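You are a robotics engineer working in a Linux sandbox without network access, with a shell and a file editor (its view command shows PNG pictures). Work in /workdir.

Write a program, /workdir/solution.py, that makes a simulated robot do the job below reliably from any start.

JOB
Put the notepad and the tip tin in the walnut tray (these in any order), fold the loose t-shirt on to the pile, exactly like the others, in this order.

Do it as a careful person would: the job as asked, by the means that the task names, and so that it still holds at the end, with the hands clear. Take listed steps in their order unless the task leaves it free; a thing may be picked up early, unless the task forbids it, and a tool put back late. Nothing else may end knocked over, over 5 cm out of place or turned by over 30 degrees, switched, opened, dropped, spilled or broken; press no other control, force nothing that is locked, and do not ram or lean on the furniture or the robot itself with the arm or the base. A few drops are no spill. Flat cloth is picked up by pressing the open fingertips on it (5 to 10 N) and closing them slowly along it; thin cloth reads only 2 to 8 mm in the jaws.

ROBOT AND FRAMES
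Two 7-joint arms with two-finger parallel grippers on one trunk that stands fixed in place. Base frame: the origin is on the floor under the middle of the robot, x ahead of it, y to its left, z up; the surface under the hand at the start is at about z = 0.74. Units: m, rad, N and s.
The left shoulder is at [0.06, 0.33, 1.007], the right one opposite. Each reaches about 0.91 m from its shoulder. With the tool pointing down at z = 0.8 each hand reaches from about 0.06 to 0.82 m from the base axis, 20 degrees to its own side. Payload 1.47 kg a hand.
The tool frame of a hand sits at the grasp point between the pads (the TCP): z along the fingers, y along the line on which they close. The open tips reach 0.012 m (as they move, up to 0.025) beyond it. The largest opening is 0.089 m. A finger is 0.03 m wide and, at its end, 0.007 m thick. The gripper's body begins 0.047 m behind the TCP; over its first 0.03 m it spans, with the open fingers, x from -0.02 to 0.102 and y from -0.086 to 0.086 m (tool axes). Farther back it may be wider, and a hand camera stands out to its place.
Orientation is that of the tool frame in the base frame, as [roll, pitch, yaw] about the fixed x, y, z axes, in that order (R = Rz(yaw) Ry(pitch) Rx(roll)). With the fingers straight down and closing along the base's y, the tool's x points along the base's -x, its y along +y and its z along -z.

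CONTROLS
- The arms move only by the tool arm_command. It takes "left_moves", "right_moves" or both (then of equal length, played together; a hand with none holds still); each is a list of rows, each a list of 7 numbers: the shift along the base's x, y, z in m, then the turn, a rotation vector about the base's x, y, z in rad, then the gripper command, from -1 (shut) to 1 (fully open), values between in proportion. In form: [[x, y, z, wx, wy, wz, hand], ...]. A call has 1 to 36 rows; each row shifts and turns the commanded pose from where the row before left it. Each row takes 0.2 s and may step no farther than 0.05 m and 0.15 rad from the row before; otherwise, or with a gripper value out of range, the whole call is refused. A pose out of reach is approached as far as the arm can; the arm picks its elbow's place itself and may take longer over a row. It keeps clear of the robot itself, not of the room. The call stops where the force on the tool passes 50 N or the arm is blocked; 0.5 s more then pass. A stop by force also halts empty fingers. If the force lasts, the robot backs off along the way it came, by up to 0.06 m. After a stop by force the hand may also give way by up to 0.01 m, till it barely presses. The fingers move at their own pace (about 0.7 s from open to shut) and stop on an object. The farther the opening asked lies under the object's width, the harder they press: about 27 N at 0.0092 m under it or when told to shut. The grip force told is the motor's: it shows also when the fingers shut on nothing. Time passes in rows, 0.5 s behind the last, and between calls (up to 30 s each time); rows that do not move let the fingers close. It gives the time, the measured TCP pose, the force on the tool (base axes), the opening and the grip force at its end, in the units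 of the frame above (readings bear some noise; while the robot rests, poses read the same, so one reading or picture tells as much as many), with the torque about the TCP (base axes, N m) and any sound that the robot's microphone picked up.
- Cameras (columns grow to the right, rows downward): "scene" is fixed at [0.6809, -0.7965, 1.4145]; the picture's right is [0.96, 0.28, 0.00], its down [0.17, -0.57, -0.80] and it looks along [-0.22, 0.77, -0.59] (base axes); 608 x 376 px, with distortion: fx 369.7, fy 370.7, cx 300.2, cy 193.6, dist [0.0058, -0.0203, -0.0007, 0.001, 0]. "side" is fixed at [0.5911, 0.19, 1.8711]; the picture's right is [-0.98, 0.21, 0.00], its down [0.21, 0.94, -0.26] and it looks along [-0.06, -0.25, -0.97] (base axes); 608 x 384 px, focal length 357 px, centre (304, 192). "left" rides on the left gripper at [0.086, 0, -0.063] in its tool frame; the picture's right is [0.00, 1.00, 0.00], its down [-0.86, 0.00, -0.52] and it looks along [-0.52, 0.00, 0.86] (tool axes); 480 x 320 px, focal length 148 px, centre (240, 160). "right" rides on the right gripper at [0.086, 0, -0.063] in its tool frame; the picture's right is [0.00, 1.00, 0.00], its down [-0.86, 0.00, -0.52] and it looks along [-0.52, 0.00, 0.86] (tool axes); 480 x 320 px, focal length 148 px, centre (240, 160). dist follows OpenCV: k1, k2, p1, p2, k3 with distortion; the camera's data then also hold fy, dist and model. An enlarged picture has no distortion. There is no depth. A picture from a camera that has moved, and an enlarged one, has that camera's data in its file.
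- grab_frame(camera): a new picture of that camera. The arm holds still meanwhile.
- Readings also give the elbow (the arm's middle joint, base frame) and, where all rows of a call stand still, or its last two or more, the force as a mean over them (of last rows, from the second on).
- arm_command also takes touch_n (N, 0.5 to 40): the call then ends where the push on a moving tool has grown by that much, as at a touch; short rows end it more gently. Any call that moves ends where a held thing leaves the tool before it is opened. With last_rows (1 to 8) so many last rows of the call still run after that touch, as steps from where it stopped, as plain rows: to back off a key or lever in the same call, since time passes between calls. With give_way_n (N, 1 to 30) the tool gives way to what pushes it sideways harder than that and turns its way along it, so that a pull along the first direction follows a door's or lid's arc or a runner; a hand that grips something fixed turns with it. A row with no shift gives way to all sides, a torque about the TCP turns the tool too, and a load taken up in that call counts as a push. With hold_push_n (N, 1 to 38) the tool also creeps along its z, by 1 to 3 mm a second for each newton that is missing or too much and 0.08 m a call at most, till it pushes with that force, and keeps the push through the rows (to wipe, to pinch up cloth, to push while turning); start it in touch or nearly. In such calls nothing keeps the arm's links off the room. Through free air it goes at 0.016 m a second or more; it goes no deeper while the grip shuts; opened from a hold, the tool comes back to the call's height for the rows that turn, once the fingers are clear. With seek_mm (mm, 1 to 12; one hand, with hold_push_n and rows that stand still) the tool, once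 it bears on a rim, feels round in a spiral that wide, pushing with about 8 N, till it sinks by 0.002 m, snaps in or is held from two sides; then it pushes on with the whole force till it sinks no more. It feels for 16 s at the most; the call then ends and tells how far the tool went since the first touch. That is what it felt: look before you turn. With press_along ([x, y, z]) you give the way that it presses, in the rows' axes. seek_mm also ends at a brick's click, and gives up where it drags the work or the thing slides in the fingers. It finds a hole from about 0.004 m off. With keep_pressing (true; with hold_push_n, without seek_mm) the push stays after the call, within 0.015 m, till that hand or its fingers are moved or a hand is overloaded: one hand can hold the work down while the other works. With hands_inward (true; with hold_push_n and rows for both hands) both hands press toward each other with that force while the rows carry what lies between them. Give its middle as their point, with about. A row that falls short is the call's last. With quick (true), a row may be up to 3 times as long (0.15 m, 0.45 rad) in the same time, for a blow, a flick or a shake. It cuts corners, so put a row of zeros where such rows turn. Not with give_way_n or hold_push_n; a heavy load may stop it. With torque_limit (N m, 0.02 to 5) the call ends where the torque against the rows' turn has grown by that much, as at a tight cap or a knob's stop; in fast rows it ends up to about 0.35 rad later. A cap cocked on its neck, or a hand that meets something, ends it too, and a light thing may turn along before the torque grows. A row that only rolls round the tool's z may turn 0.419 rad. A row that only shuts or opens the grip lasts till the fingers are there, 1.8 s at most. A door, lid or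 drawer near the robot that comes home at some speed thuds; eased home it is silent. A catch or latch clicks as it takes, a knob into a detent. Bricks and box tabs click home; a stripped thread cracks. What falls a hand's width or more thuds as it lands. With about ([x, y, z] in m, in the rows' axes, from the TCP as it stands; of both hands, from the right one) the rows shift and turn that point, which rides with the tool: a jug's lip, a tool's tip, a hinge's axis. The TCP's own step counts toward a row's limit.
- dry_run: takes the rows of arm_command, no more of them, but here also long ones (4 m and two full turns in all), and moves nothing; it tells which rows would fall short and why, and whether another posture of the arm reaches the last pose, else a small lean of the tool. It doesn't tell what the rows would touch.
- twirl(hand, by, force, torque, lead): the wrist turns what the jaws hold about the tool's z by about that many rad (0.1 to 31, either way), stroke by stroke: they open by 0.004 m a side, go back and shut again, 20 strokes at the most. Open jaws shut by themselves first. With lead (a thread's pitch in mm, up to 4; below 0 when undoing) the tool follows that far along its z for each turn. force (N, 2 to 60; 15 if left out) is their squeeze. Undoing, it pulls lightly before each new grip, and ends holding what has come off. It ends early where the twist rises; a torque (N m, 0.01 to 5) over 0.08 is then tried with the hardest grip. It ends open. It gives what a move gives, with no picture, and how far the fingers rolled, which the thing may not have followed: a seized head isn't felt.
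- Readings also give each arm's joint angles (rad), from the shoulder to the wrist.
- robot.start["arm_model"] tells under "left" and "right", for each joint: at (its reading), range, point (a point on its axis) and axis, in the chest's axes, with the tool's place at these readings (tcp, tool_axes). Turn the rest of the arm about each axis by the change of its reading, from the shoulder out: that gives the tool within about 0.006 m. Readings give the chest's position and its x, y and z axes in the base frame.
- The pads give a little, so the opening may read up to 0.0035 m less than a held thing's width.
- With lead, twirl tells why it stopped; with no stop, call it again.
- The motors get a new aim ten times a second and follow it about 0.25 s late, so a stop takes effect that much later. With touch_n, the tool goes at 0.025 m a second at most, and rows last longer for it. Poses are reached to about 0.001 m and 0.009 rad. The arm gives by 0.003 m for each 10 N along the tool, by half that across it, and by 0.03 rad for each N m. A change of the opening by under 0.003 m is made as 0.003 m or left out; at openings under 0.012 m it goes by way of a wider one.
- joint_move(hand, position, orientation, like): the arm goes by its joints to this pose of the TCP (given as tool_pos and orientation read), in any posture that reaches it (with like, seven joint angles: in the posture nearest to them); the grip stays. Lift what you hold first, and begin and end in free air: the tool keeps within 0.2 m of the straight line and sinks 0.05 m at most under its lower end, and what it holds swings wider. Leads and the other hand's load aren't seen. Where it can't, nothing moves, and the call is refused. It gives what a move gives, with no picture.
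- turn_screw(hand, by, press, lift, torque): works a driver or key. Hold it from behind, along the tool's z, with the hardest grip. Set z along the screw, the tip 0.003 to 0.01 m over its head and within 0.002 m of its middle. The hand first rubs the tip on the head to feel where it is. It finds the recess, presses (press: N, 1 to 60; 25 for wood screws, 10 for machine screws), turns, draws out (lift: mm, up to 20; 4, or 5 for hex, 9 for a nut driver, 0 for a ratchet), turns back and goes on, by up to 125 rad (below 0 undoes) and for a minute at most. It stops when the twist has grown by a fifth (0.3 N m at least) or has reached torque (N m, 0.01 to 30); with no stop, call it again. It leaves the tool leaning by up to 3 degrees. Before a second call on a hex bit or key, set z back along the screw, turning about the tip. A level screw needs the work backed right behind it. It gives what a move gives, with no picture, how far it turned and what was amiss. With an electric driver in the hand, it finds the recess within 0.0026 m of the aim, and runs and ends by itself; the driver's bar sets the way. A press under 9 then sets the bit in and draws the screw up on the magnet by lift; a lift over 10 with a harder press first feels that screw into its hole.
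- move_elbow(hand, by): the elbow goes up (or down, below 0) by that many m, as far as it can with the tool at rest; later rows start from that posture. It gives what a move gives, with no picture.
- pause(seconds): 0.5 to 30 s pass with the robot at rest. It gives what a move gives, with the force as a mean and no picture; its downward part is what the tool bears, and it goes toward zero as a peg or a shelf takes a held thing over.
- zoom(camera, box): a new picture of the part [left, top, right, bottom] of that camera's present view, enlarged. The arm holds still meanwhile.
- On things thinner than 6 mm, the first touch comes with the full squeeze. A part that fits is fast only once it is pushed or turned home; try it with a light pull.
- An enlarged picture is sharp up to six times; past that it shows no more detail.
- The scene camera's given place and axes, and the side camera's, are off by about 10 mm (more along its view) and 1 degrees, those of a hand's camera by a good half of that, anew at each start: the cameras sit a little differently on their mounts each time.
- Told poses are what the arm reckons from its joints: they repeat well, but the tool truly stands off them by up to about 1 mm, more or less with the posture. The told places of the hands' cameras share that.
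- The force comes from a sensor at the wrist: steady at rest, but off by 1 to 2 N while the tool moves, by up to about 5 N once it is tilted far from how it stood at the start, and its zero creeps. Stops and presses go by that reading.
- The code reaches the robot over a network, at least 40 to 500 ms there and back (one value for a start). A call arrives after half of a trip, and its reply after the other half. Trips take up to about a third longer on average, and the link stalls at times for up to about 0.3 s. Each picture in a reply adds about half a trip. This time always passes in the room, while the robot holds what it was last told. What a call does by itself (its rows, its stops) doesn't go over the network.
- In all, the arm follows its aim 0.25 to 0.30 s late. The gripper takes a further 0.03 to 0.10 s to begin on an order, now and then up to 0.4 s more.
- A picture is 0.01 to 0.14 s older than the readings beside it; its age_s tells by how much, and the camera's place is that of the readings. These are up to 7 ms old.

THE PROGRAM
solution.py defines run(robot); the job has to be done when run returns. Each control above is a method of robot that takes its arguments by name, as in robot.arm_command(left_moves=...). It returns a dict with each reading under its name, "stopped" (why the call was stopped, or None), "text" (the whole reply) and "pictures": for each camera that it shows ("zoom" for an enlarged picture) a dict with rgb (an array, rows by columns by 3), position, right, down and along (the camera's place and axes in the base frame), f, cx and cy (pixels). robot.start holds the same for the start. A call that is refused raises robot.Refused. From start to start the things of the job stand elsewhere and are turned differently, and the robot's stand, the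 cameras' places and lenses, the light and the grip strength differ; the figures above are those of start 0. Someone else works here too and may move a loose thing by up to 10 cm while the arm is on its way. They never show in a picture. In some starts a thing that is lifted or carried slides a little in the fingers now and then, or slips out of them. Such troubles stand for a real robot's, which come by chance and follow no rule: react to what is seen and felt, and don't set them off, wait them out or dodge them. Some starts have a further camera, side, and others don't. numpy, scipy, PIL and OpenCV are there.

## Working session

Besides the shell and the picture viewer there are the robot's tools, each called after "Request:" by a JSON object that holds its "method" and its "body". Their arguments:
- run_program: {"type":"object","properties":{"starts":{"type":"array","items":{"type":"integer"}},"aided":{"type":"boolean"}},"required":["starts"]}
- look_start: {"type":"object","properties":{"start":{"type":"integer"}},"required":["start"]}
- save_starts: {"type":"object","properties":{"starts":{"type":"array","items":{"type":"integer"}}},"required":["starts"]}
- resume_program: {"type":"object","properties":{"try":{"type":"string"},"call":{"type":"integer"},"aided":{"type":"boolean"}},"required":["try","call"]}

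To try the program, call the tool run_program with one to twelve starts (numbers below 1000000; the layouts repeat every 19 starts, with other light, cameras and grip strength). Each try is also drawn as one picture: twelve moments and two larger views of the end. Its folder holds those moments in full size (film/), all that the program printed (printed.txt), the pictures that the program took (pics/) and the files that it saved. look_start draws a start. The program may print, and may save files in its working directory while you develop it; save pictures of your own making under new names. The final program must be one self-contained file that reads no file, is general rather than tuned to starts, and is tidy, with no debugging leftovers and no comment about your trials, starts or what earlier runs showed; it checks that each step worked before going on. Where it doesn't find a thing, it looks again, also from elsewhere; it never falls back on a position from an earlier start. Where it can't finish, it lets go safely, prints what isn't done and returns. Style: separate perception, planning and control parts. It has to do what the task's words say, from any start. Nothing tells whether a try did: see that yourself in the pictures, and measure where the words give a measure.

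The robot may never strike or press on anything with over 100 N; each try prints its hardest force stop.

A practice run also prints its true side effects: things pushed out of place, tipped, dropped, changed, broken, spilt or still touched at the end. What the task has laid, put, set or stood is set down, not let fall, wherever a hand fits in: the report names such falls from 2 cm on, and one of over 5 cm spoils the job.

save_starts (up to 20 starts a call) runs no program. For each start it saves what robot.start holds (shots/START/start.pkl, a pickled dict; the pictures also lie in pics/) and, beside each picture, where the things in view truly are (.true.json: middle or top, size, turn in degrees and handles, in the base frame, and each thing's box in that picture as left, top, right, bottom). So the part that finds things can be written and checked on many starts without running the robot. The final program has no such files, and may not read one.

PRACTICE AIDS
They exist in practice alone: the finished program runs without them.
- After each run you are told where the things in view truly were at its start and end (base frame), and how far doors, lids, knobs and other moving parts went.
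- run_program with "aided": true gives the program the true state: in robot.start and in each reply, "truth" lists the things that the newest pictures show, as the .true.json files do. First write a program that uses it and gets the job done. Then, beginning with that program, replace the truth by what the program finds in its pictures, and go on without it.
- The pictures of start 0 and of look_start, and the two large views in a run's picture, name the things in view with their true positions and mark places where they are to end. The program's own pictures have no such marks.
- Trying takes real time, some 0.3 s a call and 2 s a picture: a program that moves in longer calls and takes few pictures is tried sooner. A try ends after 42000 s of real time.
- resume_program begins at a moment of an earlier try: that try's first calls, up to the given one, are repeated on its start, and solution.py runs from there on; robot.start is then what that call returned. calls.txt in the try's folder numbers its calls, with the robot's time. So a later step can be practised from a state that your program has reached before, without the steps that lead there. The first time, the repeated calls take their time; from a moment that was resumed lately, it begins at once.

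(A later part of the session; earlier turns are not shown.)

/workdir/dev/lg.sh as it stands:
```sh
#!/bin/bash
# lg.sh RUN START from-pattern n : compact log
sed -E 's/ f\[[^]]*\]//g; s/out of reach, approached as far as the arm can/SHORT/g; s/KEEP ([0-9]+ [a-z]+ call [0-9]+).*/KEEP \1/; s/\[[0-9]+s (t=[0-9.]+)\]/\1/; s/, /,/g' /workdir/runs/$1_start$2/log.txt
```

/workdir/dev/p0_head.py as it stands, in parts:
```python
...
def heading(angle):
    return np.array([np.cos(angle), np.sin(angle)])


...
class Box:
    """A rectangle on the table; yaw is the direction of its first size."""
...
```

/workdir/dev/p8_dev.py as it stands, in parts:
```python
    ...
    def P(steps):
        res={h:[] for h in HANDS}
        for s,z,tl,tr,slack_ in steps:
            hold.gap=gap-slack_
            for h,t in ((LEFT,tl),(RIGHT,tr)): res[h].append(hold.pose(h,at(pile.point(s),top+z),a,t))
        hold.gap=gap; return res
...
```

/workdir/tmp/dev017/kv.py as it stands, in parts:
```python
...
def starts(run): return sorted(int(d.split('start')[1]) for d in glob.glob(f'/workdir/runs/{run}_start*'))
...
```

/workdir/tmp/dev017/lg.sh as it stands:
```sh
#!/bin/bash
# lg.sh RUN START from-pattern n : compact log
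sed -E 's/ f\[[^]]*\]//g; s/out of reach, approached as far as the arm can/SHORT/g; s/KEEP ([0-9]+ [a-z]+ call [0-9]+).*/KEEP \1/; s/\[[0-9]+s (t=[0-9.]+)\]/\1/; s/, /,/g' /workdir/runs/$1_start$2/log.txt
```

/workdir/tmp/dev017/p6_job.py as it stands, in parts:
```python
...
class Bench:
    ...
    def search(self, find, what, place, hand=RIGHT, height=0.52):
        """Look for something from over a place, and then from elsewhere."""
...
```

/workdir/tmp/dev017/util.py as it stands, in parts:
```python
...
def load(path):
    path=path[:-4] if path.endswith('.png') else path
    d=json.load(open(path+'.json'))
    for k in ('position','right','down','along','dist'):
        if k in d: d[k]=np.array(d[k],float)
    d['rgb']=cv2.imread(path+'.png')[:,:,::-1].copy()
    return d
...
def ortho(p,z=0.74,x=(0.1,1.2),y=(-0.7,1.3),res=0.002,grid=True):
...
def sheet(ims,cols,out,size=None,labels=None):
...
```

View /workdir/tmp/a.png

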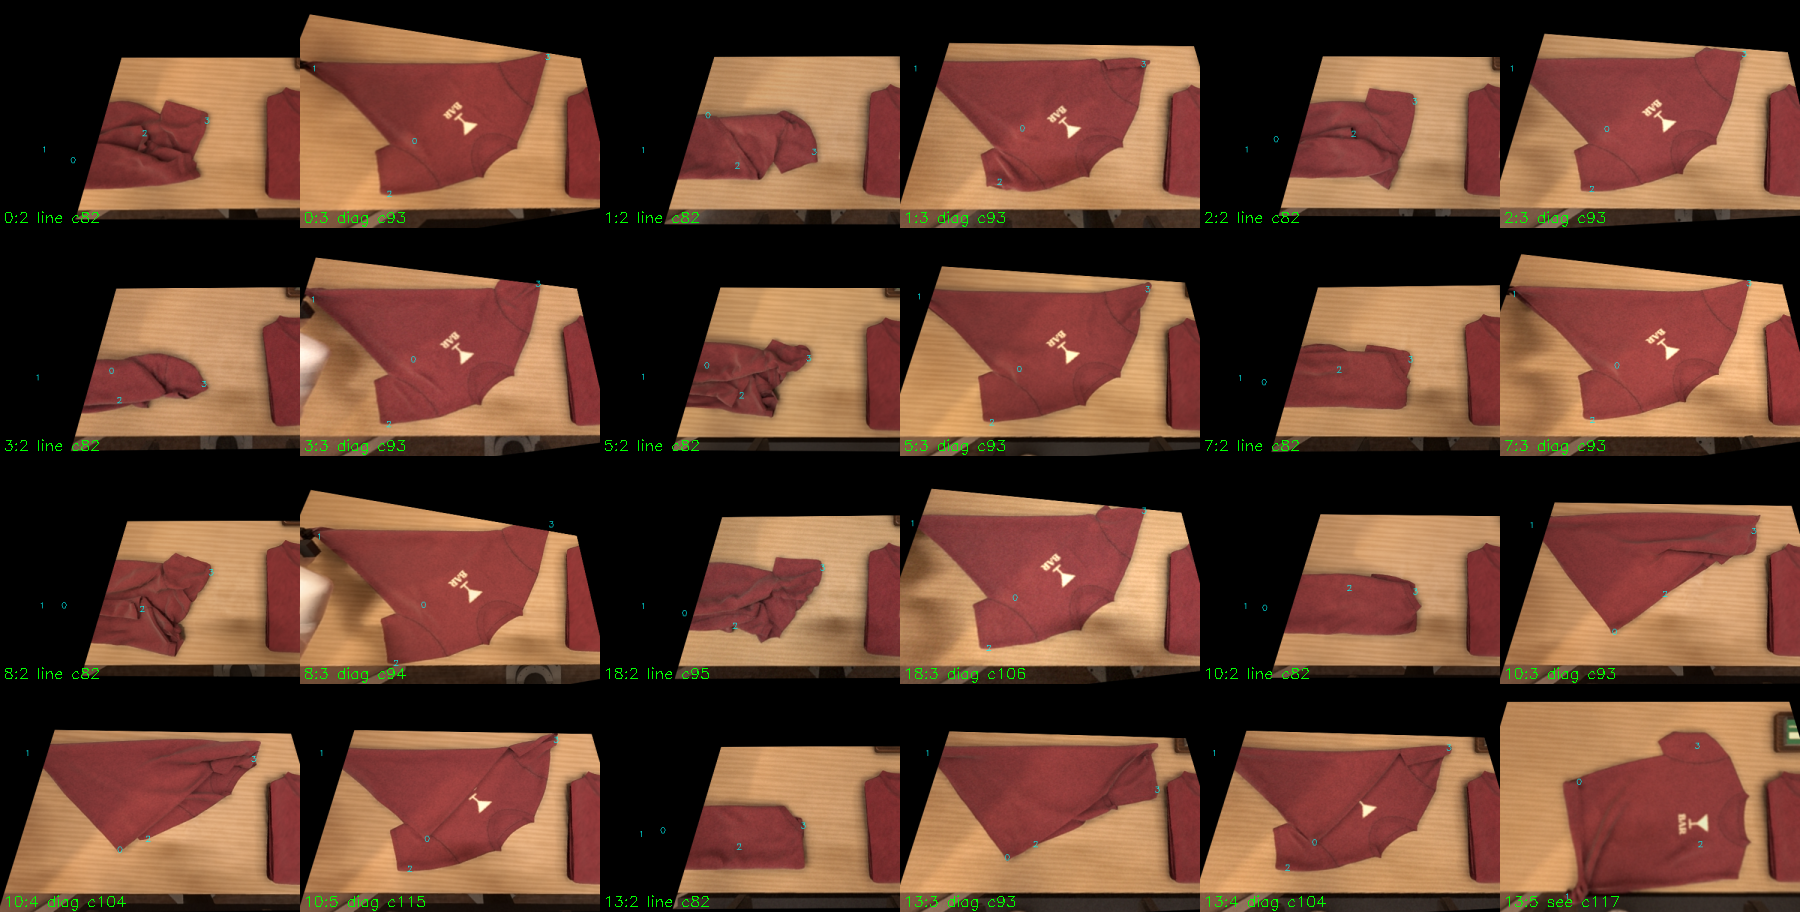

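```bash
cd /workdir; for r in 019 017; do for d in runs/${r}_start*; do echo $d $(grep -E '^ +tip \[' $d/log.txt | head -2| cut -c1-100) $(grep -m1 -E 'diagonal' $d/log.txt); done; done; C=6 python3 dev/kv.py 019 see 0:1 1:1 2:1 3:1 5:1 7:1 8:1 18:1 10:1 13:1 14:1 17:1
```

```text
runs/019_start0 tip [0.502 0.659] Stance(xy=([0.467, 0.467]), yaw=1.3727, lean=0.0) diagonal 0.7843 -0.0087 0.6979
runs/019_start1 tip [0.554 0.489] Stance(xy=([0.532, 0.305]), yaw=1.2418, lean=0.0) diagonal 0.7917 -0.1380 0.7479
runs/019_start10 tip [0.456 0.402] Stance(xy=([0.454, 0.228]), yaw=1.1130, lean=0.0) tip [0.422 0.009] Stance(xy=([0.422, 0.032]), yaw=-1.3624, lean=0.0) diagonal 0.7354 -0.1400 0.6999
runs/019_start13 tip [0.476 0.6 ] Stance(xy=([0.523, 0.403]), yaw=0.6176, lean=0.0) diagonal 0.7364 -0.1215 0.6459
runs/019_start14 tip [0.506 0.904] Stance(xy=([0.505, 0.717]), yaw=1.1823, lean=0.0) tip [ 0.718 -0.012] Stance(xy=([ 0.805, -0.01 ]), yaw=-0.5570, lean=0.5) diagonal 0.7419 0.0676 0.7399
runs/019_start17 tip [0.402 0.906] Stance(xy=([0.435, 0.715]), yaw=0.8523, lean=0.0) tip [0.624 0.108] Stance(xy=([0.636, 0.13 ]), yaw=0.9282, lean=0.0) diagonal 0.7306 0.0973 0.6419
runs/019_start18 tip [0.557 0.593] Stance(xy=([0.538, 0.408]), yaw=1.2584, lean=0.0) diagonal 0.7878 -0.0606 0.7499
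runs/019_start2 tip [0.538 0.557] Stance(xy=([0.557, 0.373]), yaw=0.9898, lean=0.0) diagonal 0.8031 -0.1164 0.7979
runs/019_start3 tip [0.604 0.59 ] Stance(xy=([0.606, 0.406]), yaw=1.1249, lean=0.0) tip [0.634 0.087] Stance(xy=([0.632, 0.105]), yaw=-1.8929, lean=0.0) diagonal 0.7693 -0.0692 0.8310
runs/019_start5 tip [0.453 0.643] Stance(xy=([0.5 , 0.445]), yaw=0.6288, lean=0.0) diagonal 0.7688 -0.0950 0.6479
runs/019_start7 tip [0.45 0.568] Stance(xy=([0.457, 0.388]), yaw=1.1040, lean=0.0) tip [0.504 0.144] Stance(xy=([0.501, 0.166]), yaw=-1.6511, lean=0.0) diagonal 0.7838 -0.0420 0.7499
runs/019_start8 tip [0.595 0.755] Stance(xy=([0.586, 0.561]), yaw=1.2343, lean=0.0) tip [0.61 0.141] Stance(xy=([0.608, 0.16 ]), yaw=-1.1633, lean=0.0) diagonal 0.7631 -0.0022 0.7942
runs/017_start0 tip [0.502 0.658] Stance(xy=([0.466, 0.466]), yaw=1.3667, lean=0.0) diagonal 0.7360 -0.0073 0.6979
runs/017_start1 tip [0.554 0.489] Stance(xy=([0.531, 0.306]), yaw=1.3034, lean=0.0) diagonal 0.7592 -0.1380 0.7479
runs/017_start10 tip [0.456 0.403] Stance(xy=([0.453, 0.228]), yaw=1.1701, lean=0.0) diagonal 0.7796 -0.1394 0.6999
runs/017_start13 tip [0.476 0.599] Stance(xy=([0.524, 0.403]), yaw=0.6289, lean=0.0) tip [ 0.717 -0.024] Stance(xy=([ 0.534, -0.086]), yaw=-0.6132, lean=0.0) diagonal 0.7904 -0.1229 0.6459
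runs/017_start14 tip [0.506 0.904] Stance(xy=([0.505, 0.716]), yaw=1.1172, lean=0.0) diagonal 0.7289 0.0676 0.6899
runs/017_start17 tip [0.401 0.906] Stance(xy=([0.437, 0.715]), yaw=0.8394, lean=0.0) tip [0.561 0.093] Stance(xy=([0.627, 0.184]), yaw=-1.5939, lean=0.0) diagonal 0.7703 0.0973 0.5919
runs/017_start18 tip [0.557 0.593] Stance(xy=([0.538, 0.408]), yaw=1.2714, lean=0.0) tip [0.488 0.197] Stance(xy=([0.491, 0.218]), yaw=1.3124, lean=0.0) diagonal 0.7766 -0.0597 0.7499
runs/017_start2 tip [0.538 0.558] Stance(xy=([0.556, 0.375]), yaw=1.0260, lean=0.0) tip [0.496 0.442] Stance(xy=([0.501, 0.354]), yaw=1.4073, lean=0.0) diagonal 0.8043 -0.1161 0.7979
runs/017_start3 tip [0.602 0.587] Stance(xy=([0.607, 0.404]), yaw=1.0994, lean=0.0) tip [ 0.562 -0.109] Stance(xy=([ 0.576, -0.092]), yaw=-2.2414, lean=0.0) diagonal 0.7730 -0.0713 0.8321
runs/017_start5 tip [0.452 0.643] Stance(xy=([0.498, 0.446]), yaw=0.6785, lean=0.0) tip [ 0.67 -0.089] Stance(xy=([ 0.666, -0.065]), yaw=-1.0514, lean=0.05) diagonal 0.7323 -0.0948 0.6459
runs/017_start7 tip [0.449 0.568] Stance(xy=([0.456, 0.388]), yaw=1.1272, lean=0.0) tip [0.793 0.055] Stance(xy=([0.766, 0.221]), yaw=1.2650, lean=0.0) diagonal 0.7738 -0.0400 0.7479
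runs/017_start8 tip [0.595 0.755] Stance(xy=([0.586, 0.562]), yaw=1.2472, lean=0.0) diagonal 0.7617 -0.0019 0.7939
```

View /workdir/tmp/a.png

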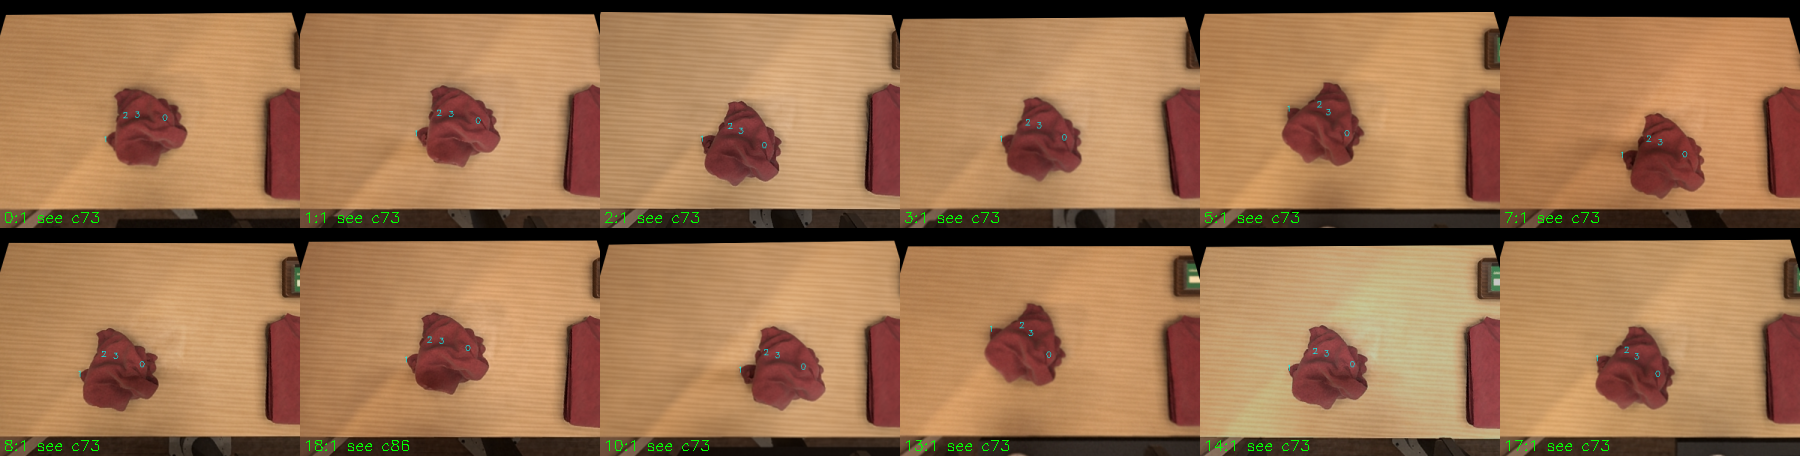

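```bash
cd /workdir; ls runs/019_start0 | head -30; sed -n '150,156p' runs/019_start0/calls.txt | cut -c1-400; cat runs/019_start17/printed.txt | tail -20 | cut -c1-300; python3 - <<'E'
import pickle
s=pickle.load(open('shots/0/start.pkl','rb'))
import pprint; pprint.pprint(s['arm_model']['left'],width=200,compact=True)
E
```

```text
calls.txt
film
film.png
k01_see.pkl
k02_line.pkl
k03_diag.pkl
k04_see.pkl
k05_see.pkl
k06_see.pkl
k07_see.pkl
k08_see.pkl
k09_before.pkl
log.txt
pics
printed.txt
s10.pkl
solution.py
150 253.0 s arm_command
151 256.8 s arm_command
152 258.4 s arm_command
153 261.7 s arm_command
154 263.4 s arm_command
155 264.6 s arm_command
156 264.8 s dry_run
t-shirt: it does not open out
t-shirt: a move ended early (stopped in row 1 (left hand): the force on the tool passed its limit at 97 N (the readings are from after the stop); the commanded pose is now the measured one)
t-shirt: it does not open out
Not done: the t-shirt folded on the pile
{'at': [0.68155, -0.29147, -0.25883, 2.15182, -0.07697, 1.27322, -2.68606],
 'axis': [[0.0, 0.0, -1.0], [0.63, 0.7766, 0.0], [0.2231, -0.181, -0.9578], [0.4186, 0.9052, -0.0736], [-0.8584, 0.4208, 0.2935], [0.4402, 0.8979, 0.0], [0.0003, -0.0001, 1.0]],
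 'point': [[0.06, 0.33, 0.0], [0.06, 0.33, 0.0], [-0.0054, 0.383, 0.2806], [0.0408, 0.3629, 0.2952], [0.3578, 0.2141, 0.2686], [0.3578, 0.2141, 0.2686], [0.426, 0.1807, 0.1715]],
 'range': [[-3.05433, 3.05433], [-2.02458, 2.05949], [-3.05433, 3.05433], [-0.05236, 3.15905], [-3.05433, 3.05433], [-1.65806, 3.10669], [-3.05433, 3.05433]],
 'slides': [False, False, False, False, False, False, False],
 'tcp': [0.426, 0.1807, 0.0217],
 'tool_axes': [[-1.0, 0.0002, 0.0003], [0.0002, 1.0, 0.0001], [-0.0003, 0.0001, -1.0]]}
```

```bash
cd /workdir; cat tmp/air2.py; cat tmp/dry.py | head -50; dev/lg.sh 019 3 | awk '/cross/ && !f {f=1} f' | grep -E 'SHORT|MISHAP|dry|gap|SNAP|tip|cross' | cut -c1-200 | uniq -f2 | head -30
```

```text
def run(robot):
    arms=Arms(robot); out=open('air.txt','w')
    for h in (RIGHT,LEFT): arms.park(h)
    def dry(name,paths,pace=(0.12,0.4)):
        st=in_steps({h:arms.pose(h) for h in paths},paths,pace); n=len(next(iter(st.values())))
        try: t=arms.call('dry_run',**arms.rows(st))['text']
        except Mishap as e: t='fall short '+str(e)
        print('  ',name,n,'ok' if 'fall short' not in t else t.replace('would fall short','').replace('\n',' ')[:130],file=out,flush=True)
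        return 'fall short' not in t
    arms.unwind(LEFT,carrying(LEFT,(0.62,0.868,1.0),ALONG_X)); arms.unwind(RIGHT,looking(RIGHT,(0.4,0.36),0.5))
    for xy in ((0.232,0.463),(0.28,0.463),(0.33,0.435),(0.28,0.40),(0.23,0.40),(0.23,0.33),(0.21,0.27)):
        print(xy,file=out)
        for yaw in (0.6,0.9,1.2,1.5,1.8):
            st=stance_at(RIGHT,np.array(xy),yaw,0.0)
            if st is None: print('   none',yaw,file=out); continue
            p=st.pose(TABLE_Z+0.005,0.04); w=p.position-WRIST_LENGTH*p.axes[:,2]
            dry(f'yaw {yaw} lean {st.lean:.2f} wrist {w.round(2)} d {norm(w[:2]-SHOULDER[LEFT][:2]):.3f}',{RIGHT:[p.shifted(0.05*UP-0.08*p.axes[:,2]),p.shifted(0.05*UP),p]})
    for lay,near in ((7,.28),(10,.23),(2,.33),(3,.374),(17,.18),(14,.28),(13,.18)):
        b=Bench.__new__(Bench); b.arms=arms; b.pile_top=0.78; b.pile=Box(np.array(PILES[lay]),PILE_SIZE,0); b.table=Table(near,PILES[lay][1]+1.1)
        f=Folding(arms,b); f.see(); print(lay,arms.readings['t'],file=out); y=f.beside+0.1
        for tw,lyaw in ((False,0.6),(False,0),(True,-1.2)):
            yaws={RIGHT:ALONG_X,LEFT:ALONG_X+lyaw}
            for reach in np.arange(0.895,0.82,-0.012):
                pts=side_lay(b.table,y,0.585,reach,tw); x=near+(0.25 if tw else 0.12); pts[RIGHT].insert(0,(x,y,1.3)); pts[LEFT].insert(0,(x,y+0.585,1.35))
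                if dry(f'side {tw} {lyaw} {reach:.3f} end {pts[RIGHT][-1][0]-near:.3f}',paths_of(pts,yaws)): break
def run(robot):
    print(robot.start['arm_model']['left'].keys() if hasattr(robot.start['arm_model']['left'],'keys') else robot.start['arm_model']['left'])
    print([j['range'] for j in robot.start['arm_model']['left']['joints']] if 'joints' in robot.start['arm_model']['left'] else '')
    for rows in ([[0.05,0,0,0,0,0,1]]*2, [[0.1,0,0,0,0,0,1]]*6):
        r=robot.dry_run(left_moves=rows,right_moves=rows)
        print({k:v for k,v in r.items() if k!='pictures'})
    cross {'left': Stance(xy=([0.622,0.296]),yaw=0.0608,lean=0.0),'right': Stance(xy=([0.481,0.287]),yaw=0.0608,lean=0.25)}
    dry left hand would fall short: row 6 (row 6: the arm is stretched; short by 0.013 m and 0.052 rad; another posture of the arm reaches the last pose)
    dry ok
    gap 0.1447 out [0.192 0.021 0.39 ] [ 0.951 -0.286  0.119] [ 0.606  0.593 -0.53 ]
145 t=262.6  left hand SHORT: row 2 (row 2: the arm is stretched; short by 0.007 m and 0.0 rad) | [0.802,-0.163,1.176] w0.0060 | [0.821,-0.307,1.17] w0.0048
    SNAP 8 0.2/0.2/0/0 call 149 {'name': 'staff t-shirt','centre': [0.599,-0.262,0.794],'corners': [[0.759,-0.4,0.781],[0.745,-0.113,0.8],[0.439,-0.168,0.787],[0.455,-0.38,0.807]],'top_z': 0.83,'own_c
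    SNAP 9 0/0/0/0 call 154 {'name': 'staff t-shirt','centre': [0.602,-0.263,0.793],'corners': [[0.764,-0.394,0.783],[0.748,-0.101,0.793],[0.438,-0.167,0.807],[0.46,-0.386,0.789]],'top_z': 0.831,'own_
    SNAP 10 0.35/0.35/0/0 call 159 {'name': 'staff t-shirt','centre': [0.605,-0.253,0.796],'corners': [[0.76,-0.396,0.775],[0.728,-0.094,0.814],[0.451,-0.157,0.8],[0.454,-0.385,0.793]],'top_z': 0.838,
    SNAP 11 0.5/0.5/0/0 call 164 {'name': 'staff t-shirt','centre': [0.608,-0.255,0.796],'corners': [[0.758,-0.408,0.767],[0.742,-0.092,0.808],[0.447,-0.164,0.813],[0.454,-0.386,0.793]],'top_z': 0.834
166 t=305.4  left hand SHORT: row 2 (row 2: the arm is stretched; short by 0.004 m and 0.07 rad) | [0.794,-0.169,1.181] w0.0023 | [0.811,-0.302,1.18] w0.0044
167 t=306.2  left hand SHORT: row 1 (row 1: the arm is stretched; short by 0.004 m and 0.052 rad) | [0.794,-0.17,1.179] w0.0023 | [0.81,-0.3,1.18] w0.0044
168 t=307.0  left hand SHORT: row 1 (row 1: the arm is stretched; short by 0.003 m and 0.035 rad) | [0.793,-0.17,1.18] w0.0023 | [0.81,-0.298,1.18] w0.0044
169 t=307.9  left hand SHORT: row 1 (row 1: the arm is stretched; short by 0.006 m and 0.052 rad) | [0.793,-0.171,1.179] w0.0023 | [0.81,-0.298,1.18] w0.0044
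170 t=308.7  left hand SHORT: row 1 (row 1: the arm is stretched; short by 0.003 m and 0.052 rad) | [0.793,-0.173,1.179] w0.0023 | [0.81,-0.296,1.18] w0.0044
171 t=309.5  left hand SHORT: row 1 (row 1: the arm is stretched; short by 0.006 m and 0.105 rad) | [0.793,-0.175,1.179] w0.0023 | [0.81,-0.293,1.179] w0.0044
172 t=310.5  left hand SHORT: row 1 (row 1: the arm is stretched; short by 0.008 m and 0.052 rad) | [0.793,-0.175,1.179] w0.0023 | [0.813,-0.293,1.179] w0.0044
173 t=311.3  left hand SHORT: row 1 (row 1: the arm is stretched; short by 0.006 m and 0.087 rad) | [0.793,-0.175,1.177] w0.0023 | [0.814,-0.294,1.176] w0.0044
174 t=312.1  left hand SHORT: row 1 (row 1: the arm is stretched; short by 0.006 m and 0.07 rad) | [0.792,-0.175,1.178] w0.0023 | [0.814,-0.293,1.176] w0.0044
175 t=312.9  left hand SHORT: row 1 (row 1: the arm is stretched; short by 0.006 m and 0.07 rad) | [0.792,-0.175,1.178] w0.0023 | [0.815,-0.294,1.175] w0.0044
176 t=313.8  left hand SHORT: row 1 (row 1: the arm is stretched; short by 0.006 m and 0.07 rad) | [0.791,-0.175,1.177] w0.0023 | [0.814,-0.294,1.175] w0.0044
177 t=314.6  left hand SHORT: row 1 (row 1: the arm is stretched; short by 0.012 m and 0.122 rad) | [0.791,-0.175,1.177] w0.0023 | [0.814,-0.292,1.175] w0.0044
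178 t=315.5  left hand SHORT: row 1 (row 1: the arm is stretched; short by 0.008 m and 0.122 rad) | [0.791,-0.174,1.175] w0.0023 | [0.815,-0.293,1.174] w0.0044
179 t=316.4  left hand SHORT: row 1 (row 1: the arm is stretched; short by 0.008 m and 0.105 rad) | [0.79,-0.174,1.176] w0.0023 | [0.817,-0.292,1.173] w0.0044
180 t=317.5  left hand SHORT: row 1 (row 1: the arm is stretched; short by 0.008 m and 0.105 rad) | [0.791,-0.174,1.175] w0.0023 | [0.817,-0.293,1.173] w0.0044
    MISHAP a hand does not get along its way
    tip [0.634 0.087] Stance(xy=([0.632,0.105]),yaw=-1.8929,lean=0.0)
194 t=348.5  left hand SHORT: row 12 (row 12: joint 7 at its end (1 is at the shoulder); short by 0.034 m and 0.209 rad) | [0.588,0.148,1.187] w0.0040 | [0.554,-0.257,1.158] w0.0888
195 t=349.3  left hand SHORT: row 1 (row 1: joint 7 at its end (1 is at the shoulder); short by 0.038 m and 0.227 rad) | [0.588,0.148,1.187] w0.0040 | [0.554,-0.257,1.158] w0.0888
198 t=351.7  left hand SHORT: row 1 (row 1: joint 7 at its end (1 is at the shoulder); short by 0.038 m and 0.227 rad) | [0.588,0.148,1.187] w0.0040 | [0.553,-0.256,1.158] w0.0888
199 t=352.5  left hand SHORT: row 1 (row 1: joint 7 at its end (1 is at the shoulder); short by 0.038 m and 0.227 rad) | [0.588,0.148,1.187] w0.0040 | [0.554,-0.257,1.158] w0.0888
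```

```bash
cd /workdir; cat > tmp/sv2.py <<'E'
import sys,glob,pickle,re
exec(open('/workdir/dev/kv.py').read().split("if __name__")[0])
from util import ortho
run=sys.argv[1]; ims=[]; labs=[]
for s in sys.argv[2:] or starts(run):
    for f in sorted(glob.glob(f'/workdir/runs/{run}_start{s}/s[0-9]*.pkl'))[:2]:
        k=pickle.load(open(f,'rb')); P=Box(**k['pile']); t=next((t for t in k['truth'] if t['name']=='staff t-shirt'),None)
        F=np.array([heading(P.yaw),heading(P.yaw+np.pi/2)]).T; L=lambda q:((np.array(q)[...,:2]-P.centre)@F)
        if t: print(s,k['tag'].ljust(12),L(t['corners']).round(3).tolist(),'top',t['top_z'],'neck',L(t['neck']).round(3))
        p=k['pics'].get('side') or k['pics']['scene']; p={a:(np.array(b) if a in('position','right','down','along') else b) for a,b in p.items() if a!='dist'}
        ims.append(ortho(p,0.79,(P.centre[0]-0.22,P.centre[0]+0.24),(P.centre[1]-0.23,P.centre[1]+0.23),0.0013,False)); labs.append(f"{s} {k['tag']}")
print(t); print([q for q in k['truth'] if 'folded' in q['name']][:3])
sheet(ims,5,'/workdir/tmp/a.png',labels=labs)
E
python3 tmp/sv2.py 019
```

```text
0 0.2/0.2/0/0  [[0.146, 0.114], [-0.153, 0.121], [-0.173, -0.116], [0.11, -0.109]] top 0.846 neck [0.136 0.012]
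1 0.2/0.2/0/0  [[0.135, 0.149], [-0.175, 0.112], [-0.173, -0.112], [0.127, -0.142]] top 0.83 neck [ 0.145 -0.008]
1 0/0/0/0      [[0.13, 0.162], [-0.168, 0.118], [-0.174, -0.112], [0.102, -0.168]] top 0.831 neck [ 0.152 -0.019]
2 0.2/0.2/0/0  [[0.142, 0.139], [-0.17, 0.125], [-0.174, -0.119], [0.14, -0.142]] top 0.828 neck [ 0.151 -0.019]
2 0/0/0/0      [[0.135, 0.161], [-0.173, 0.123], [-0.176, -0.116], [0.137, -0.136]] top 0.827 neck [ 0.15  -0.014]
3 0.2/0.2/0/0  [[0.121, -0.157], [0.139, 0.129], [-0.172, 0.109], [-0.179, -0.104]] top 0.83 neck [ 0.153 -0.016]
3 0/0/0/0      [[0.126, -0.152], [0.143, 0.141], [-0.172, 0.11], [-0.175, -0.11]] top 0.831 neck [ 0.154 -0.014]
5 0.2/0.2/0/0  [[0.125, -0.12], [0.139, 0.098], [-0.174, 0.105], [-0.18, -0.102]] top 0.834 neck [0.14  0.003]
5 0/0/0/0      [[0.129, -0.126], [0.129, 0.129], [-0.175, 0.104], [-0.173, -0.11]] top 0.833 neck [ 0.142 -0.006]
10 0.2/0.2/0/0  [[0.131, -0.141], [0.139, 0.14], [-0.174, 0.125], [-0.174, -0.124]] top 0.834 neck [0.154 0.019]
10 0/0/0/0      [[0.125, -0.149], [0.13, 0.155], [-0.175, 0.124], [-0.176, -0.124]] top 0.835 neck [0.156 0.019]
13 0.2/0.2/0/0  [[0.119, -0.155], [0.132, 0.112], [-0.18, 0.111], [-0.174, -0.106]] top 0.838 neck [ 0.145 -0.025]
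13 0/0/0/0      [[0.104, -0.164], [0.126, 0.126], [-0.18, 0.111], [-0.166, -0.115]] top 0.838 neck [ 0.144 -0.032]
18 0.2/0.2/0/0  [[0.139, -0.12], [0.12, 0.134], [-0.174, 0.122], [-0.177, -0.122]] top 0.834 neck [0.161 0.033]
18 0/0/0/0      [[0.113, 0.154], [-0.175, 0.121], [-0.177, -0.121], [0.115, -0.148]] top 0.834 neck [0.163 0.035]
{'name': 'staff t-shirt', 'centre': [0.481, -0.235, 0.794], 'corners': [[0.629, -0.089, 0.778], [0.339, -0.108, 0.802], [0.326, -0.35, 0.803], [0.616, -0.391, 0.795]], 'top_z': 0.834, 'own_corners': [[0.623, -0.189, 0.785], [0.627, -0.324, 0.782], [0.58, -0.283, 0.791], [0.582, -0.258, 0.795]], 'lies_open': 0.28, 'neck': [0.673, -0.21, 0.781]}
[{'name': 'folded red t-shirt', 'centre': [0.504, -0.234, 0.769], 'size': [0.286, 0.372, 0.02], 'yaw': -93.0, 'tilt': 0, 'foot_top_z': [0.76, 0.779]}, {'name': 'folded red t-shirt', 'centre': [0.509, -0.246, 0.749], 'size': [0.286, 0.372, 0.02], 'yaw': -95.0, 'tilt': 0, 'foot_top_z': [0.736, 0.762]}, {'name': 'folded red t-shirt', 'centre': [0.504, -0.234, 0.769], 'size': [0.286, 0.372, 0.02], 'yaw': -93.0, 'tilt': 0, 'foot_top_z': [0.76, 0.779]}]
```

View /workdir/tmp/a.png

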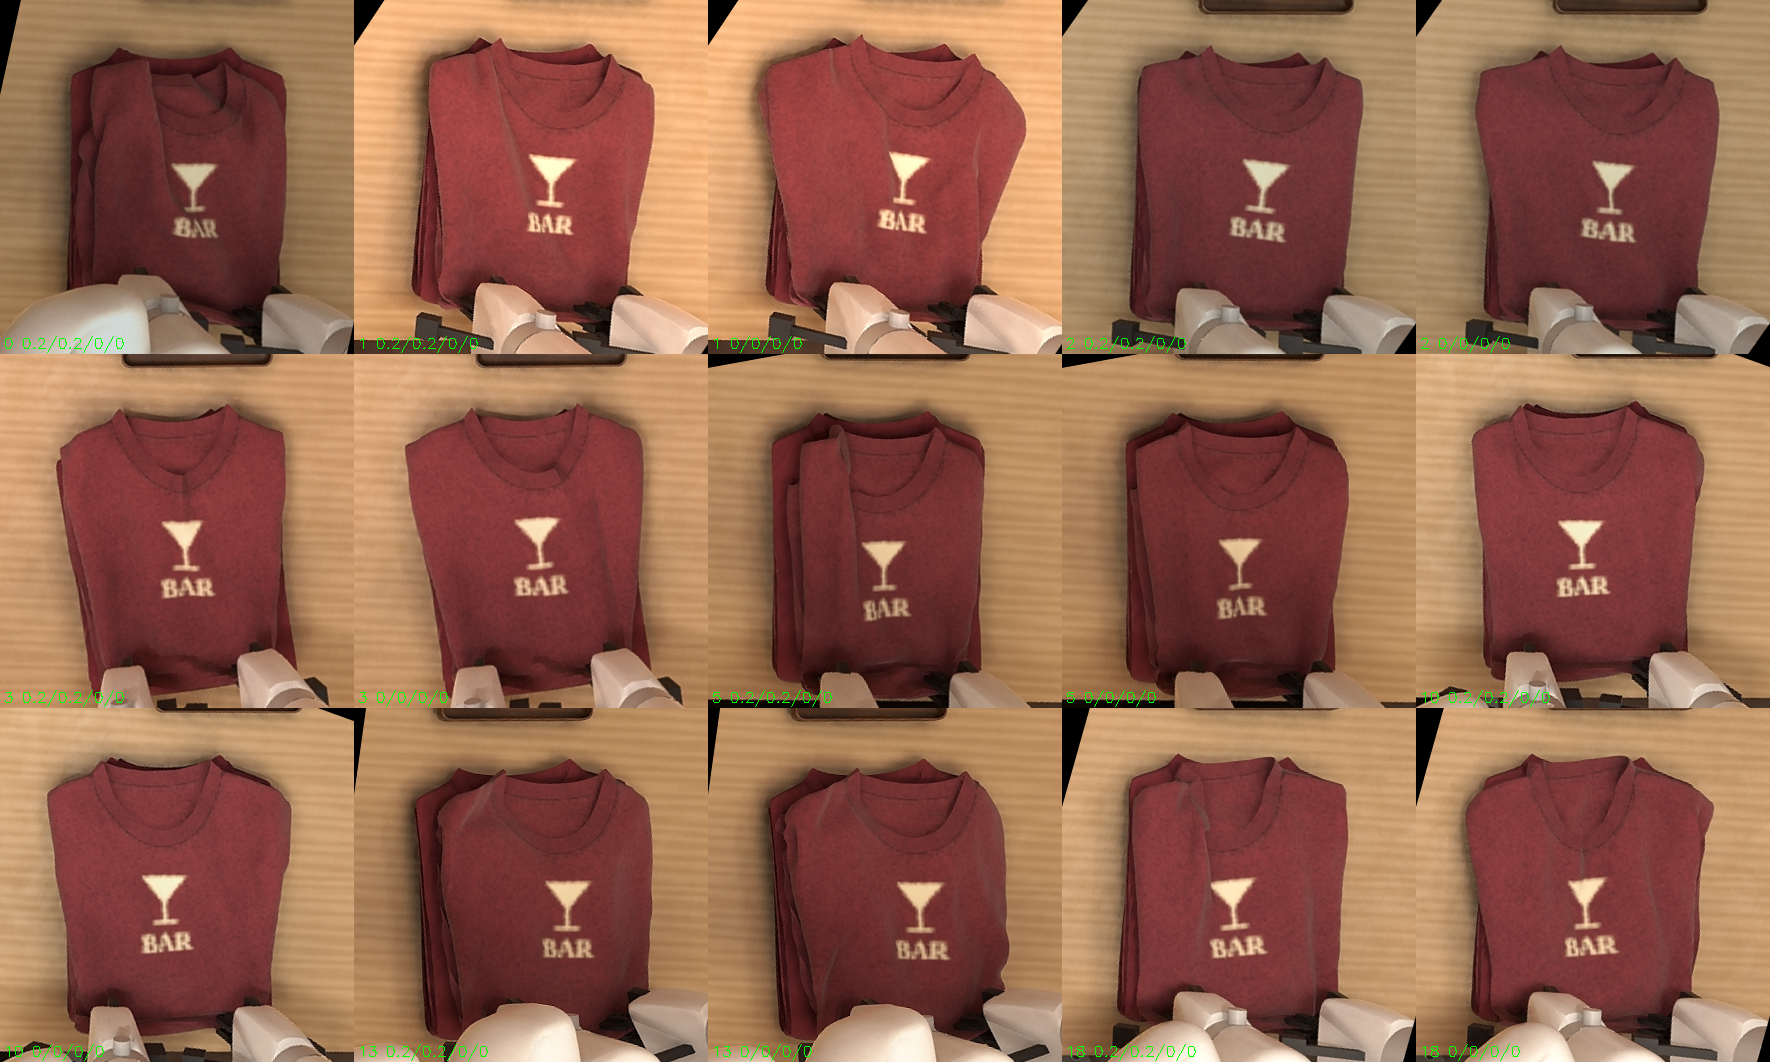

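```bash
cd /workdir; cat > tmp/cp.py <<'E'
import re,glob,sys
for r in sys.argv[1:]:
  for f in sorted(glob.glob(f'runs/{r}_start*/log.txt')):
    L=open(f).read().split('\n')
    for i,l in enumerate(L):
        if l.strip().startswith('cross'):
            out=[]; prev=None; tp=0
            for m in L[i+1:i+25]:
                if 'MISHAP' in m or 'dry' in m: break
                w=re.findall(r'\| \[[^\]]*, ([\d.]+)\] w([\d.]+)',m); t=re.search(r't=([\d.]+)',m)
                if len(w)==2 and t:
                    z=[float(a) for a,b in w]; w=[float(b) for a,b in w]
                    if max(w)<0.02: out.append(f'{w[0]*1e3:.1f}/{w[1]*1e3:.1f}'+(f'(z{z[0]:.3f},{z[1]:.3f},{float(t[1])-tp:.0f}s)' if min(z)<0.776 else ''))
                    tp=float(t[1])
            print(f.split('/')[1],re.findall(r'lean=([\d.]{3,4})',l),*out)
E
python3 tmp/cp.py 014 017 019; grep -h strip runs/019*/log.txt | cut -c60-250
```

```text
014_start0 ['0.0', '0.22'] 8.4/6.1(z0.770,0.771,8s) 8.1/6.1 7.5/5.2 7.5/5.2 6.4/4.9 6.4/4.9
014_start10 ['0.0', '0.02'] 7.3/8.0(z0.770,0.770,3s) 7.3/7.3 6.7/7.3 6.7/6.7 6.7/6.5 6.5/6.5
014_start18 ['0.0', '0.13'] 4.1/3.7(z0.769,0.770,4s) 3.7/3.7 8.9/8.5(z0.770,0.771,3s) 8.5/7.8 8.1/7.0 7.8/7.0 6.7/6.7 6.7/6.7
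014_start18 ['0.0', '0.10'] 8.9/8.5(z0.770,0.771,3s) 8.5/7.8 8.1/7.0 7.8/7.0 6.7/6.7 6.7/6.7
014_start7 ['0.0', '0.33'] 8.3/7.0(z0.770,0.773,8s) 8.0/6.7 7.7/6.7 7.7/6.7 6.4/6.7 6.4/6.7
017_start10 ['0.0', '0.25'] 4.5/4.7(z0.769,0.771,4s) 4.5/4.7 6.7/7.3(z0.769,0.771,8s) 6.5/7.3 6.5/6.7 6.5/6.7 6.5/6.7 6.0/6.7 6.0/6.7
017_start13 ['0.0', '0.25']
017_start18 ['0.0', '0.25'] 7.0/8.9(z0.770,0.771,8s) 6.3/3.3 6.3/4.8(z0.780,0.771,4s) 6.3/4.8 6.3/7.8(z0.780,0.771,4s) 6.3/7.8 5.9/7.0 5.9/7.0 5.9/7.0 5.2/7.0 4.8/7.0
017_start2 ['0.0', '0.25'] 8.8/7.3(z0.769,0.772,4s) 8.0/6.6 7.3/6.6 7.3/6.3 6.6/6.3 6.6/6.3 6.6/6.3
017_start3 ['0.0', '0.25'] 2.3/6.8(z0.769,0.771,4s) 2.3/6.8 7.2/6.8(z0.769,0.777,8s) 7.2/6.8 6.8/6.4 6.8/6.4 6.8/6.4 6.8/6.4 6.8/6.4
017_start5 ['0.0', '0.25'] 5.1/3.9(z0.770,0.772,4s) 5.1/3.9 5.1/6.6(z0.780,0.772,4s) 5.1/6.6 5.1/6.6 5.1/6.6 5.1/6.6 5.1/6.2 5.1/6.2
019_start0 ['0.0', '0.25'] 4.1/4.1(z0.769,0.772,4s) 3.5/3.5 8.4/7.2(z0.770,0.772,4s) 7.2/7.2 7.2/7.2 6.7/7.2 6.7/7.2
019_start1 ['0.0', '0.25'] 6.8/6.1(z0.770,0.772,8s) 6.5/4.6 6.5/8.0(z0.786,0.772,4s) 6.5/7.2 6.5/6.8 6.5/6.8
019_start10 ['0.0', '0.25'] 3.5/7.5(z0.769,0.772,8s) 3.5/7.3 7.3/7.3(z0.770,0.786,4s) 6.7/7.3 6.7/6.7 6.7/6.7
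019_start13 ['0.0', '0.25'] 6.4/4.4(z0.768,0.772,8s) 6.0/4.4 6.0/7.6(z0.784,0.771,4s) 6.0/7.1 4.8/7.1 4.8/7.1
019_start18 ['0.0', '0.25'] 4.1/6.7(z0.770,0.770,4s) 3.7/6.3 6.7/6.3(z0.771,0.784,3s) 5.9/6.3 5.9/5.9 5.9/5.9
019_start2 ['0.0', '0.25'] 8.0/5.9(z0.769,0.771,8s) 7.7/5.3 7.7/8.0(z0.783,0.772,4s) 7.7/7.7 7.3/7.7 6.6/7.7
019_start3 ['0.0', '0.25'] 8.1/4.4(z0.769,0.771,8s) 7.5/4.0 7.5/5.6(z0.784,0.771,3s) 7.5/5.6 7.2/5.2 7.2/5.2
019_start5 ['0.0', '0.25'] 6.2/5.1(z0.770,0.772,4s) 5.1/4.7 8.2/8.2(z0.770,0.772,4s) 7.0/7.0 6.6/7.0 6.6/7.0
019_start7 ['0.0', '0.25'] 3.5/6.4(z0.766,0.773,9s) 3.5/6.1 3.8/6.1(z0.766,0.787,5s) 3.8/6.1 3.8/6.1(z0.767,0.787,5s) 3.8/6.1 9.0/6.1(z0.767,0.787,8s) 4.5/6.1
019_start8 ['0.0', '0.44'] 3.6/7.2(z0.766,0.774,4s) 3.6/6.4 4.0/6.4(z0.766,0.787,4s) 4.0/6.4 4.0/6.4(z0.767,0.787,4s) 4.0/6.4 4.4/6.4(z0.766,0.787,4s) 4.4/6.4
yaw=1.6215) 0.6816 [[0.117 0.115 0.119 0.117 0.111 0.109 0.111 0.117] [0.124 0.12  0.114 0.112 0.112 0.11  0.114 0.122]]
yaw=1.6029) 0.6891 [[0.116 0.113 0.111 0.112 0.11  0.107 0.112 0.116] [0.117 0.114 0.112 0.109 0.107 0.108 0.116 0.119]]
yaw=1.7669) 0.6682 [[0.106 0.106 0.103 0.103 0.102 0.102 0.099 0.099] [0.115 0.109 0.106 0.1   0.098 0.103 0.101 0.11 ]]
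w=1.6173) 0.6856 [[0.122 0.123 0.121 0.119 0.116 0.118 0.12  0.128] [0.126 0.122 0.12  0.119 0.115 0.115 0.119 0.124]]
yaw=1.5699) 0.6846 [[0.119 0.119 0.117 0.117 0.117 0.111 0.113 0.115] [0.12  0.122 0.118 0.114 0.112 0.114 0.118 0.12 ]]
yaw=1.5800) 0.6806 [[0.106 0.112 0.117 0.118 0.119 0.119 0.118 0.117] [0.115 0.115 0.114 0.115 0.116 0.118 0.121 0.128]]
yaw=1.6260) 0.6831 [[0.127 0.124 0.124 0.121 0.117 0.115 0.116 0.12 ] [0.124 0.126 0.121 0.119 0.116 0.116 0.117 0.123]]
yaw=1.6316) 0.6892 [[0.115 0.112 0.113 0.114 0.113 0.109 0.11  0.111] [0.122 0.117 0.113 0.11  0.109 0.108 0.117 0.122]]
yaw=1.6226) 0.6965 [[0.108 0.11  0.11  0.108 0.106 0.106 0.105 0.111] [0.116 0.111 0.109 0.107 0.103 0.103 0.111 0.109]]
yaw=1.6532) 0.6873 [[0.119 0.116 0.114 0.115 0.11  0.108 0.113 0.123] [0.121 0.116 0.115 0.113 0.112 0.11  0.115 0.11 ]]
yaw=1.6037) 0.6855 [[0.116 0.117 0.117 0.116 0.113 0.109 0.112 0.117] [0.123 0.12  0.116 0.113 0.114 0.11  0.113 0.117]]
```

```bash
cd /workdir; C=4 python3 dev/kv.py 019 see 7:5,6,8 8:5,6,8 3:5,6 0:7,8 1:6 2:6; for s in 7 8 3 2; do grep -E 'KEEP 6|tuck|near fold' runs/019_start$s/log.txt | sed -E "s/'centre.*'top_z'//" | cut -c1-260; done
```

```text
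    tuck 0.115 0.109 {'left': Stance(xy=([0.395, 0.618]), yaw=1.5960, lean=0.0), 'right': Stance(xy=([0.405, 0.014]), yaw=1.5960, lean=0.0)}
    near fold [0.12  0.107]
    tuck -0.1185 -0.1173 {'left': Stance(xy=([0.581, 0.616]), yaw=1.6233, lean=0.0), 'right': Stance(xy=([0.614, 0.01 ]), yaw=1.6233, lean=0.0)}
    KEEP 6 see call 128 {'name': 'staff t-shirt', : 0.785, 'own_corners': [[0.502, 0.624, 0.742], [0.463, 0.635, 0.751], [0.633, 0.107, 0.741], [0.48, 0.105, 0.762]], 'lies_open': 0.45, 'neck': [0.534, -0.032, 0.742]}
    tuck 0.1210 0.115 {'left': Stance(xy=([0.407, 0.646]), yaw=1.5908, lean=0.0), 'right': Stance(xy=([0.413, 0.055]), yaw=1.5908, lean=0.0)}
    near fold [0.113 0.115]
    tuck -0.1336 -0.1220 {'left': Stance(xy=([0.606, 0.643]), yaw=1.5800, lean=0.0), 'right': Stance(xy=([0.623, 0.04 ]), yaw=1.5800, lean=0.0)}
    KEEP 6 see call 131 {'name': 'staff t-shirt', : 0.781, 'own_corners': [[0.53, 0.651, 0.742], [0.497, 0.664, 0.75], [0.624, 0.151, 0.741], [0.448, 0.133, 0.745]], 'lies_open': 0.46, 'neck': [0.527, 0.002, 0.742]}
    tuck 0.1210 0.115 {'left': Stance(xy=([0.423, 0.578]), yaw=1.6176, lean=0.0), 'right': Stance(xy=([ 0.445, -0.021]), yaw=1.6176, lean=0.0)}
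    near fold [0.11  0.115]
    tuck -0.1357 -0.1220 {'left': Stance(xy=([0.629, 0.58 ]), yaw=1.6082, lean=0.0), 'right': Stance(xy=([ 0.666, -0.023]), yaw=1.6082, lean=0.0)}
    KEEP 6 see call 130 {'name': 'staff t-shirt', : 0.77, 'own_corners': [[0.565, 0.6, 0.742], [0.529, 0.621, 0.751], [0.676, 0.093, 0.741], [0.489, 0.051, 0.752]], 'lies_open': 0.45, 'neck': [0.571, -0.054, 0.742]}
    tuck 0.1210 0.115 {'left': Stance(xy=([0.438, 0.536]), yaw=1.6076, lean=0.0), 'right': Stance(xy=([ 0.455, -0.078]), yaw=1.6076, lean=0.0)}
    near fold [0.118 0.108]
    tuck -0.1301 -0.1268 {'left': Stance(xy=([0.644, 0.533]), yaw=1.6199, lean=0.0), 'right': Stance(xy=([ 0.677, -0.072]), yaw=1.6199, lean=0.0)}
    KEEP 6 see call 130 {'name': 'staff t-shirt', : 0.771, 'own_corners': [[0.588, 0.558, 0.742], [0.533, 0.558, 0.742], [0.68, 0.039, 0.741], [0.528, 0.011, 0.754]], 'lies_open': 0.46, 'neck': [0.583, -0.105, 0.742]}
```

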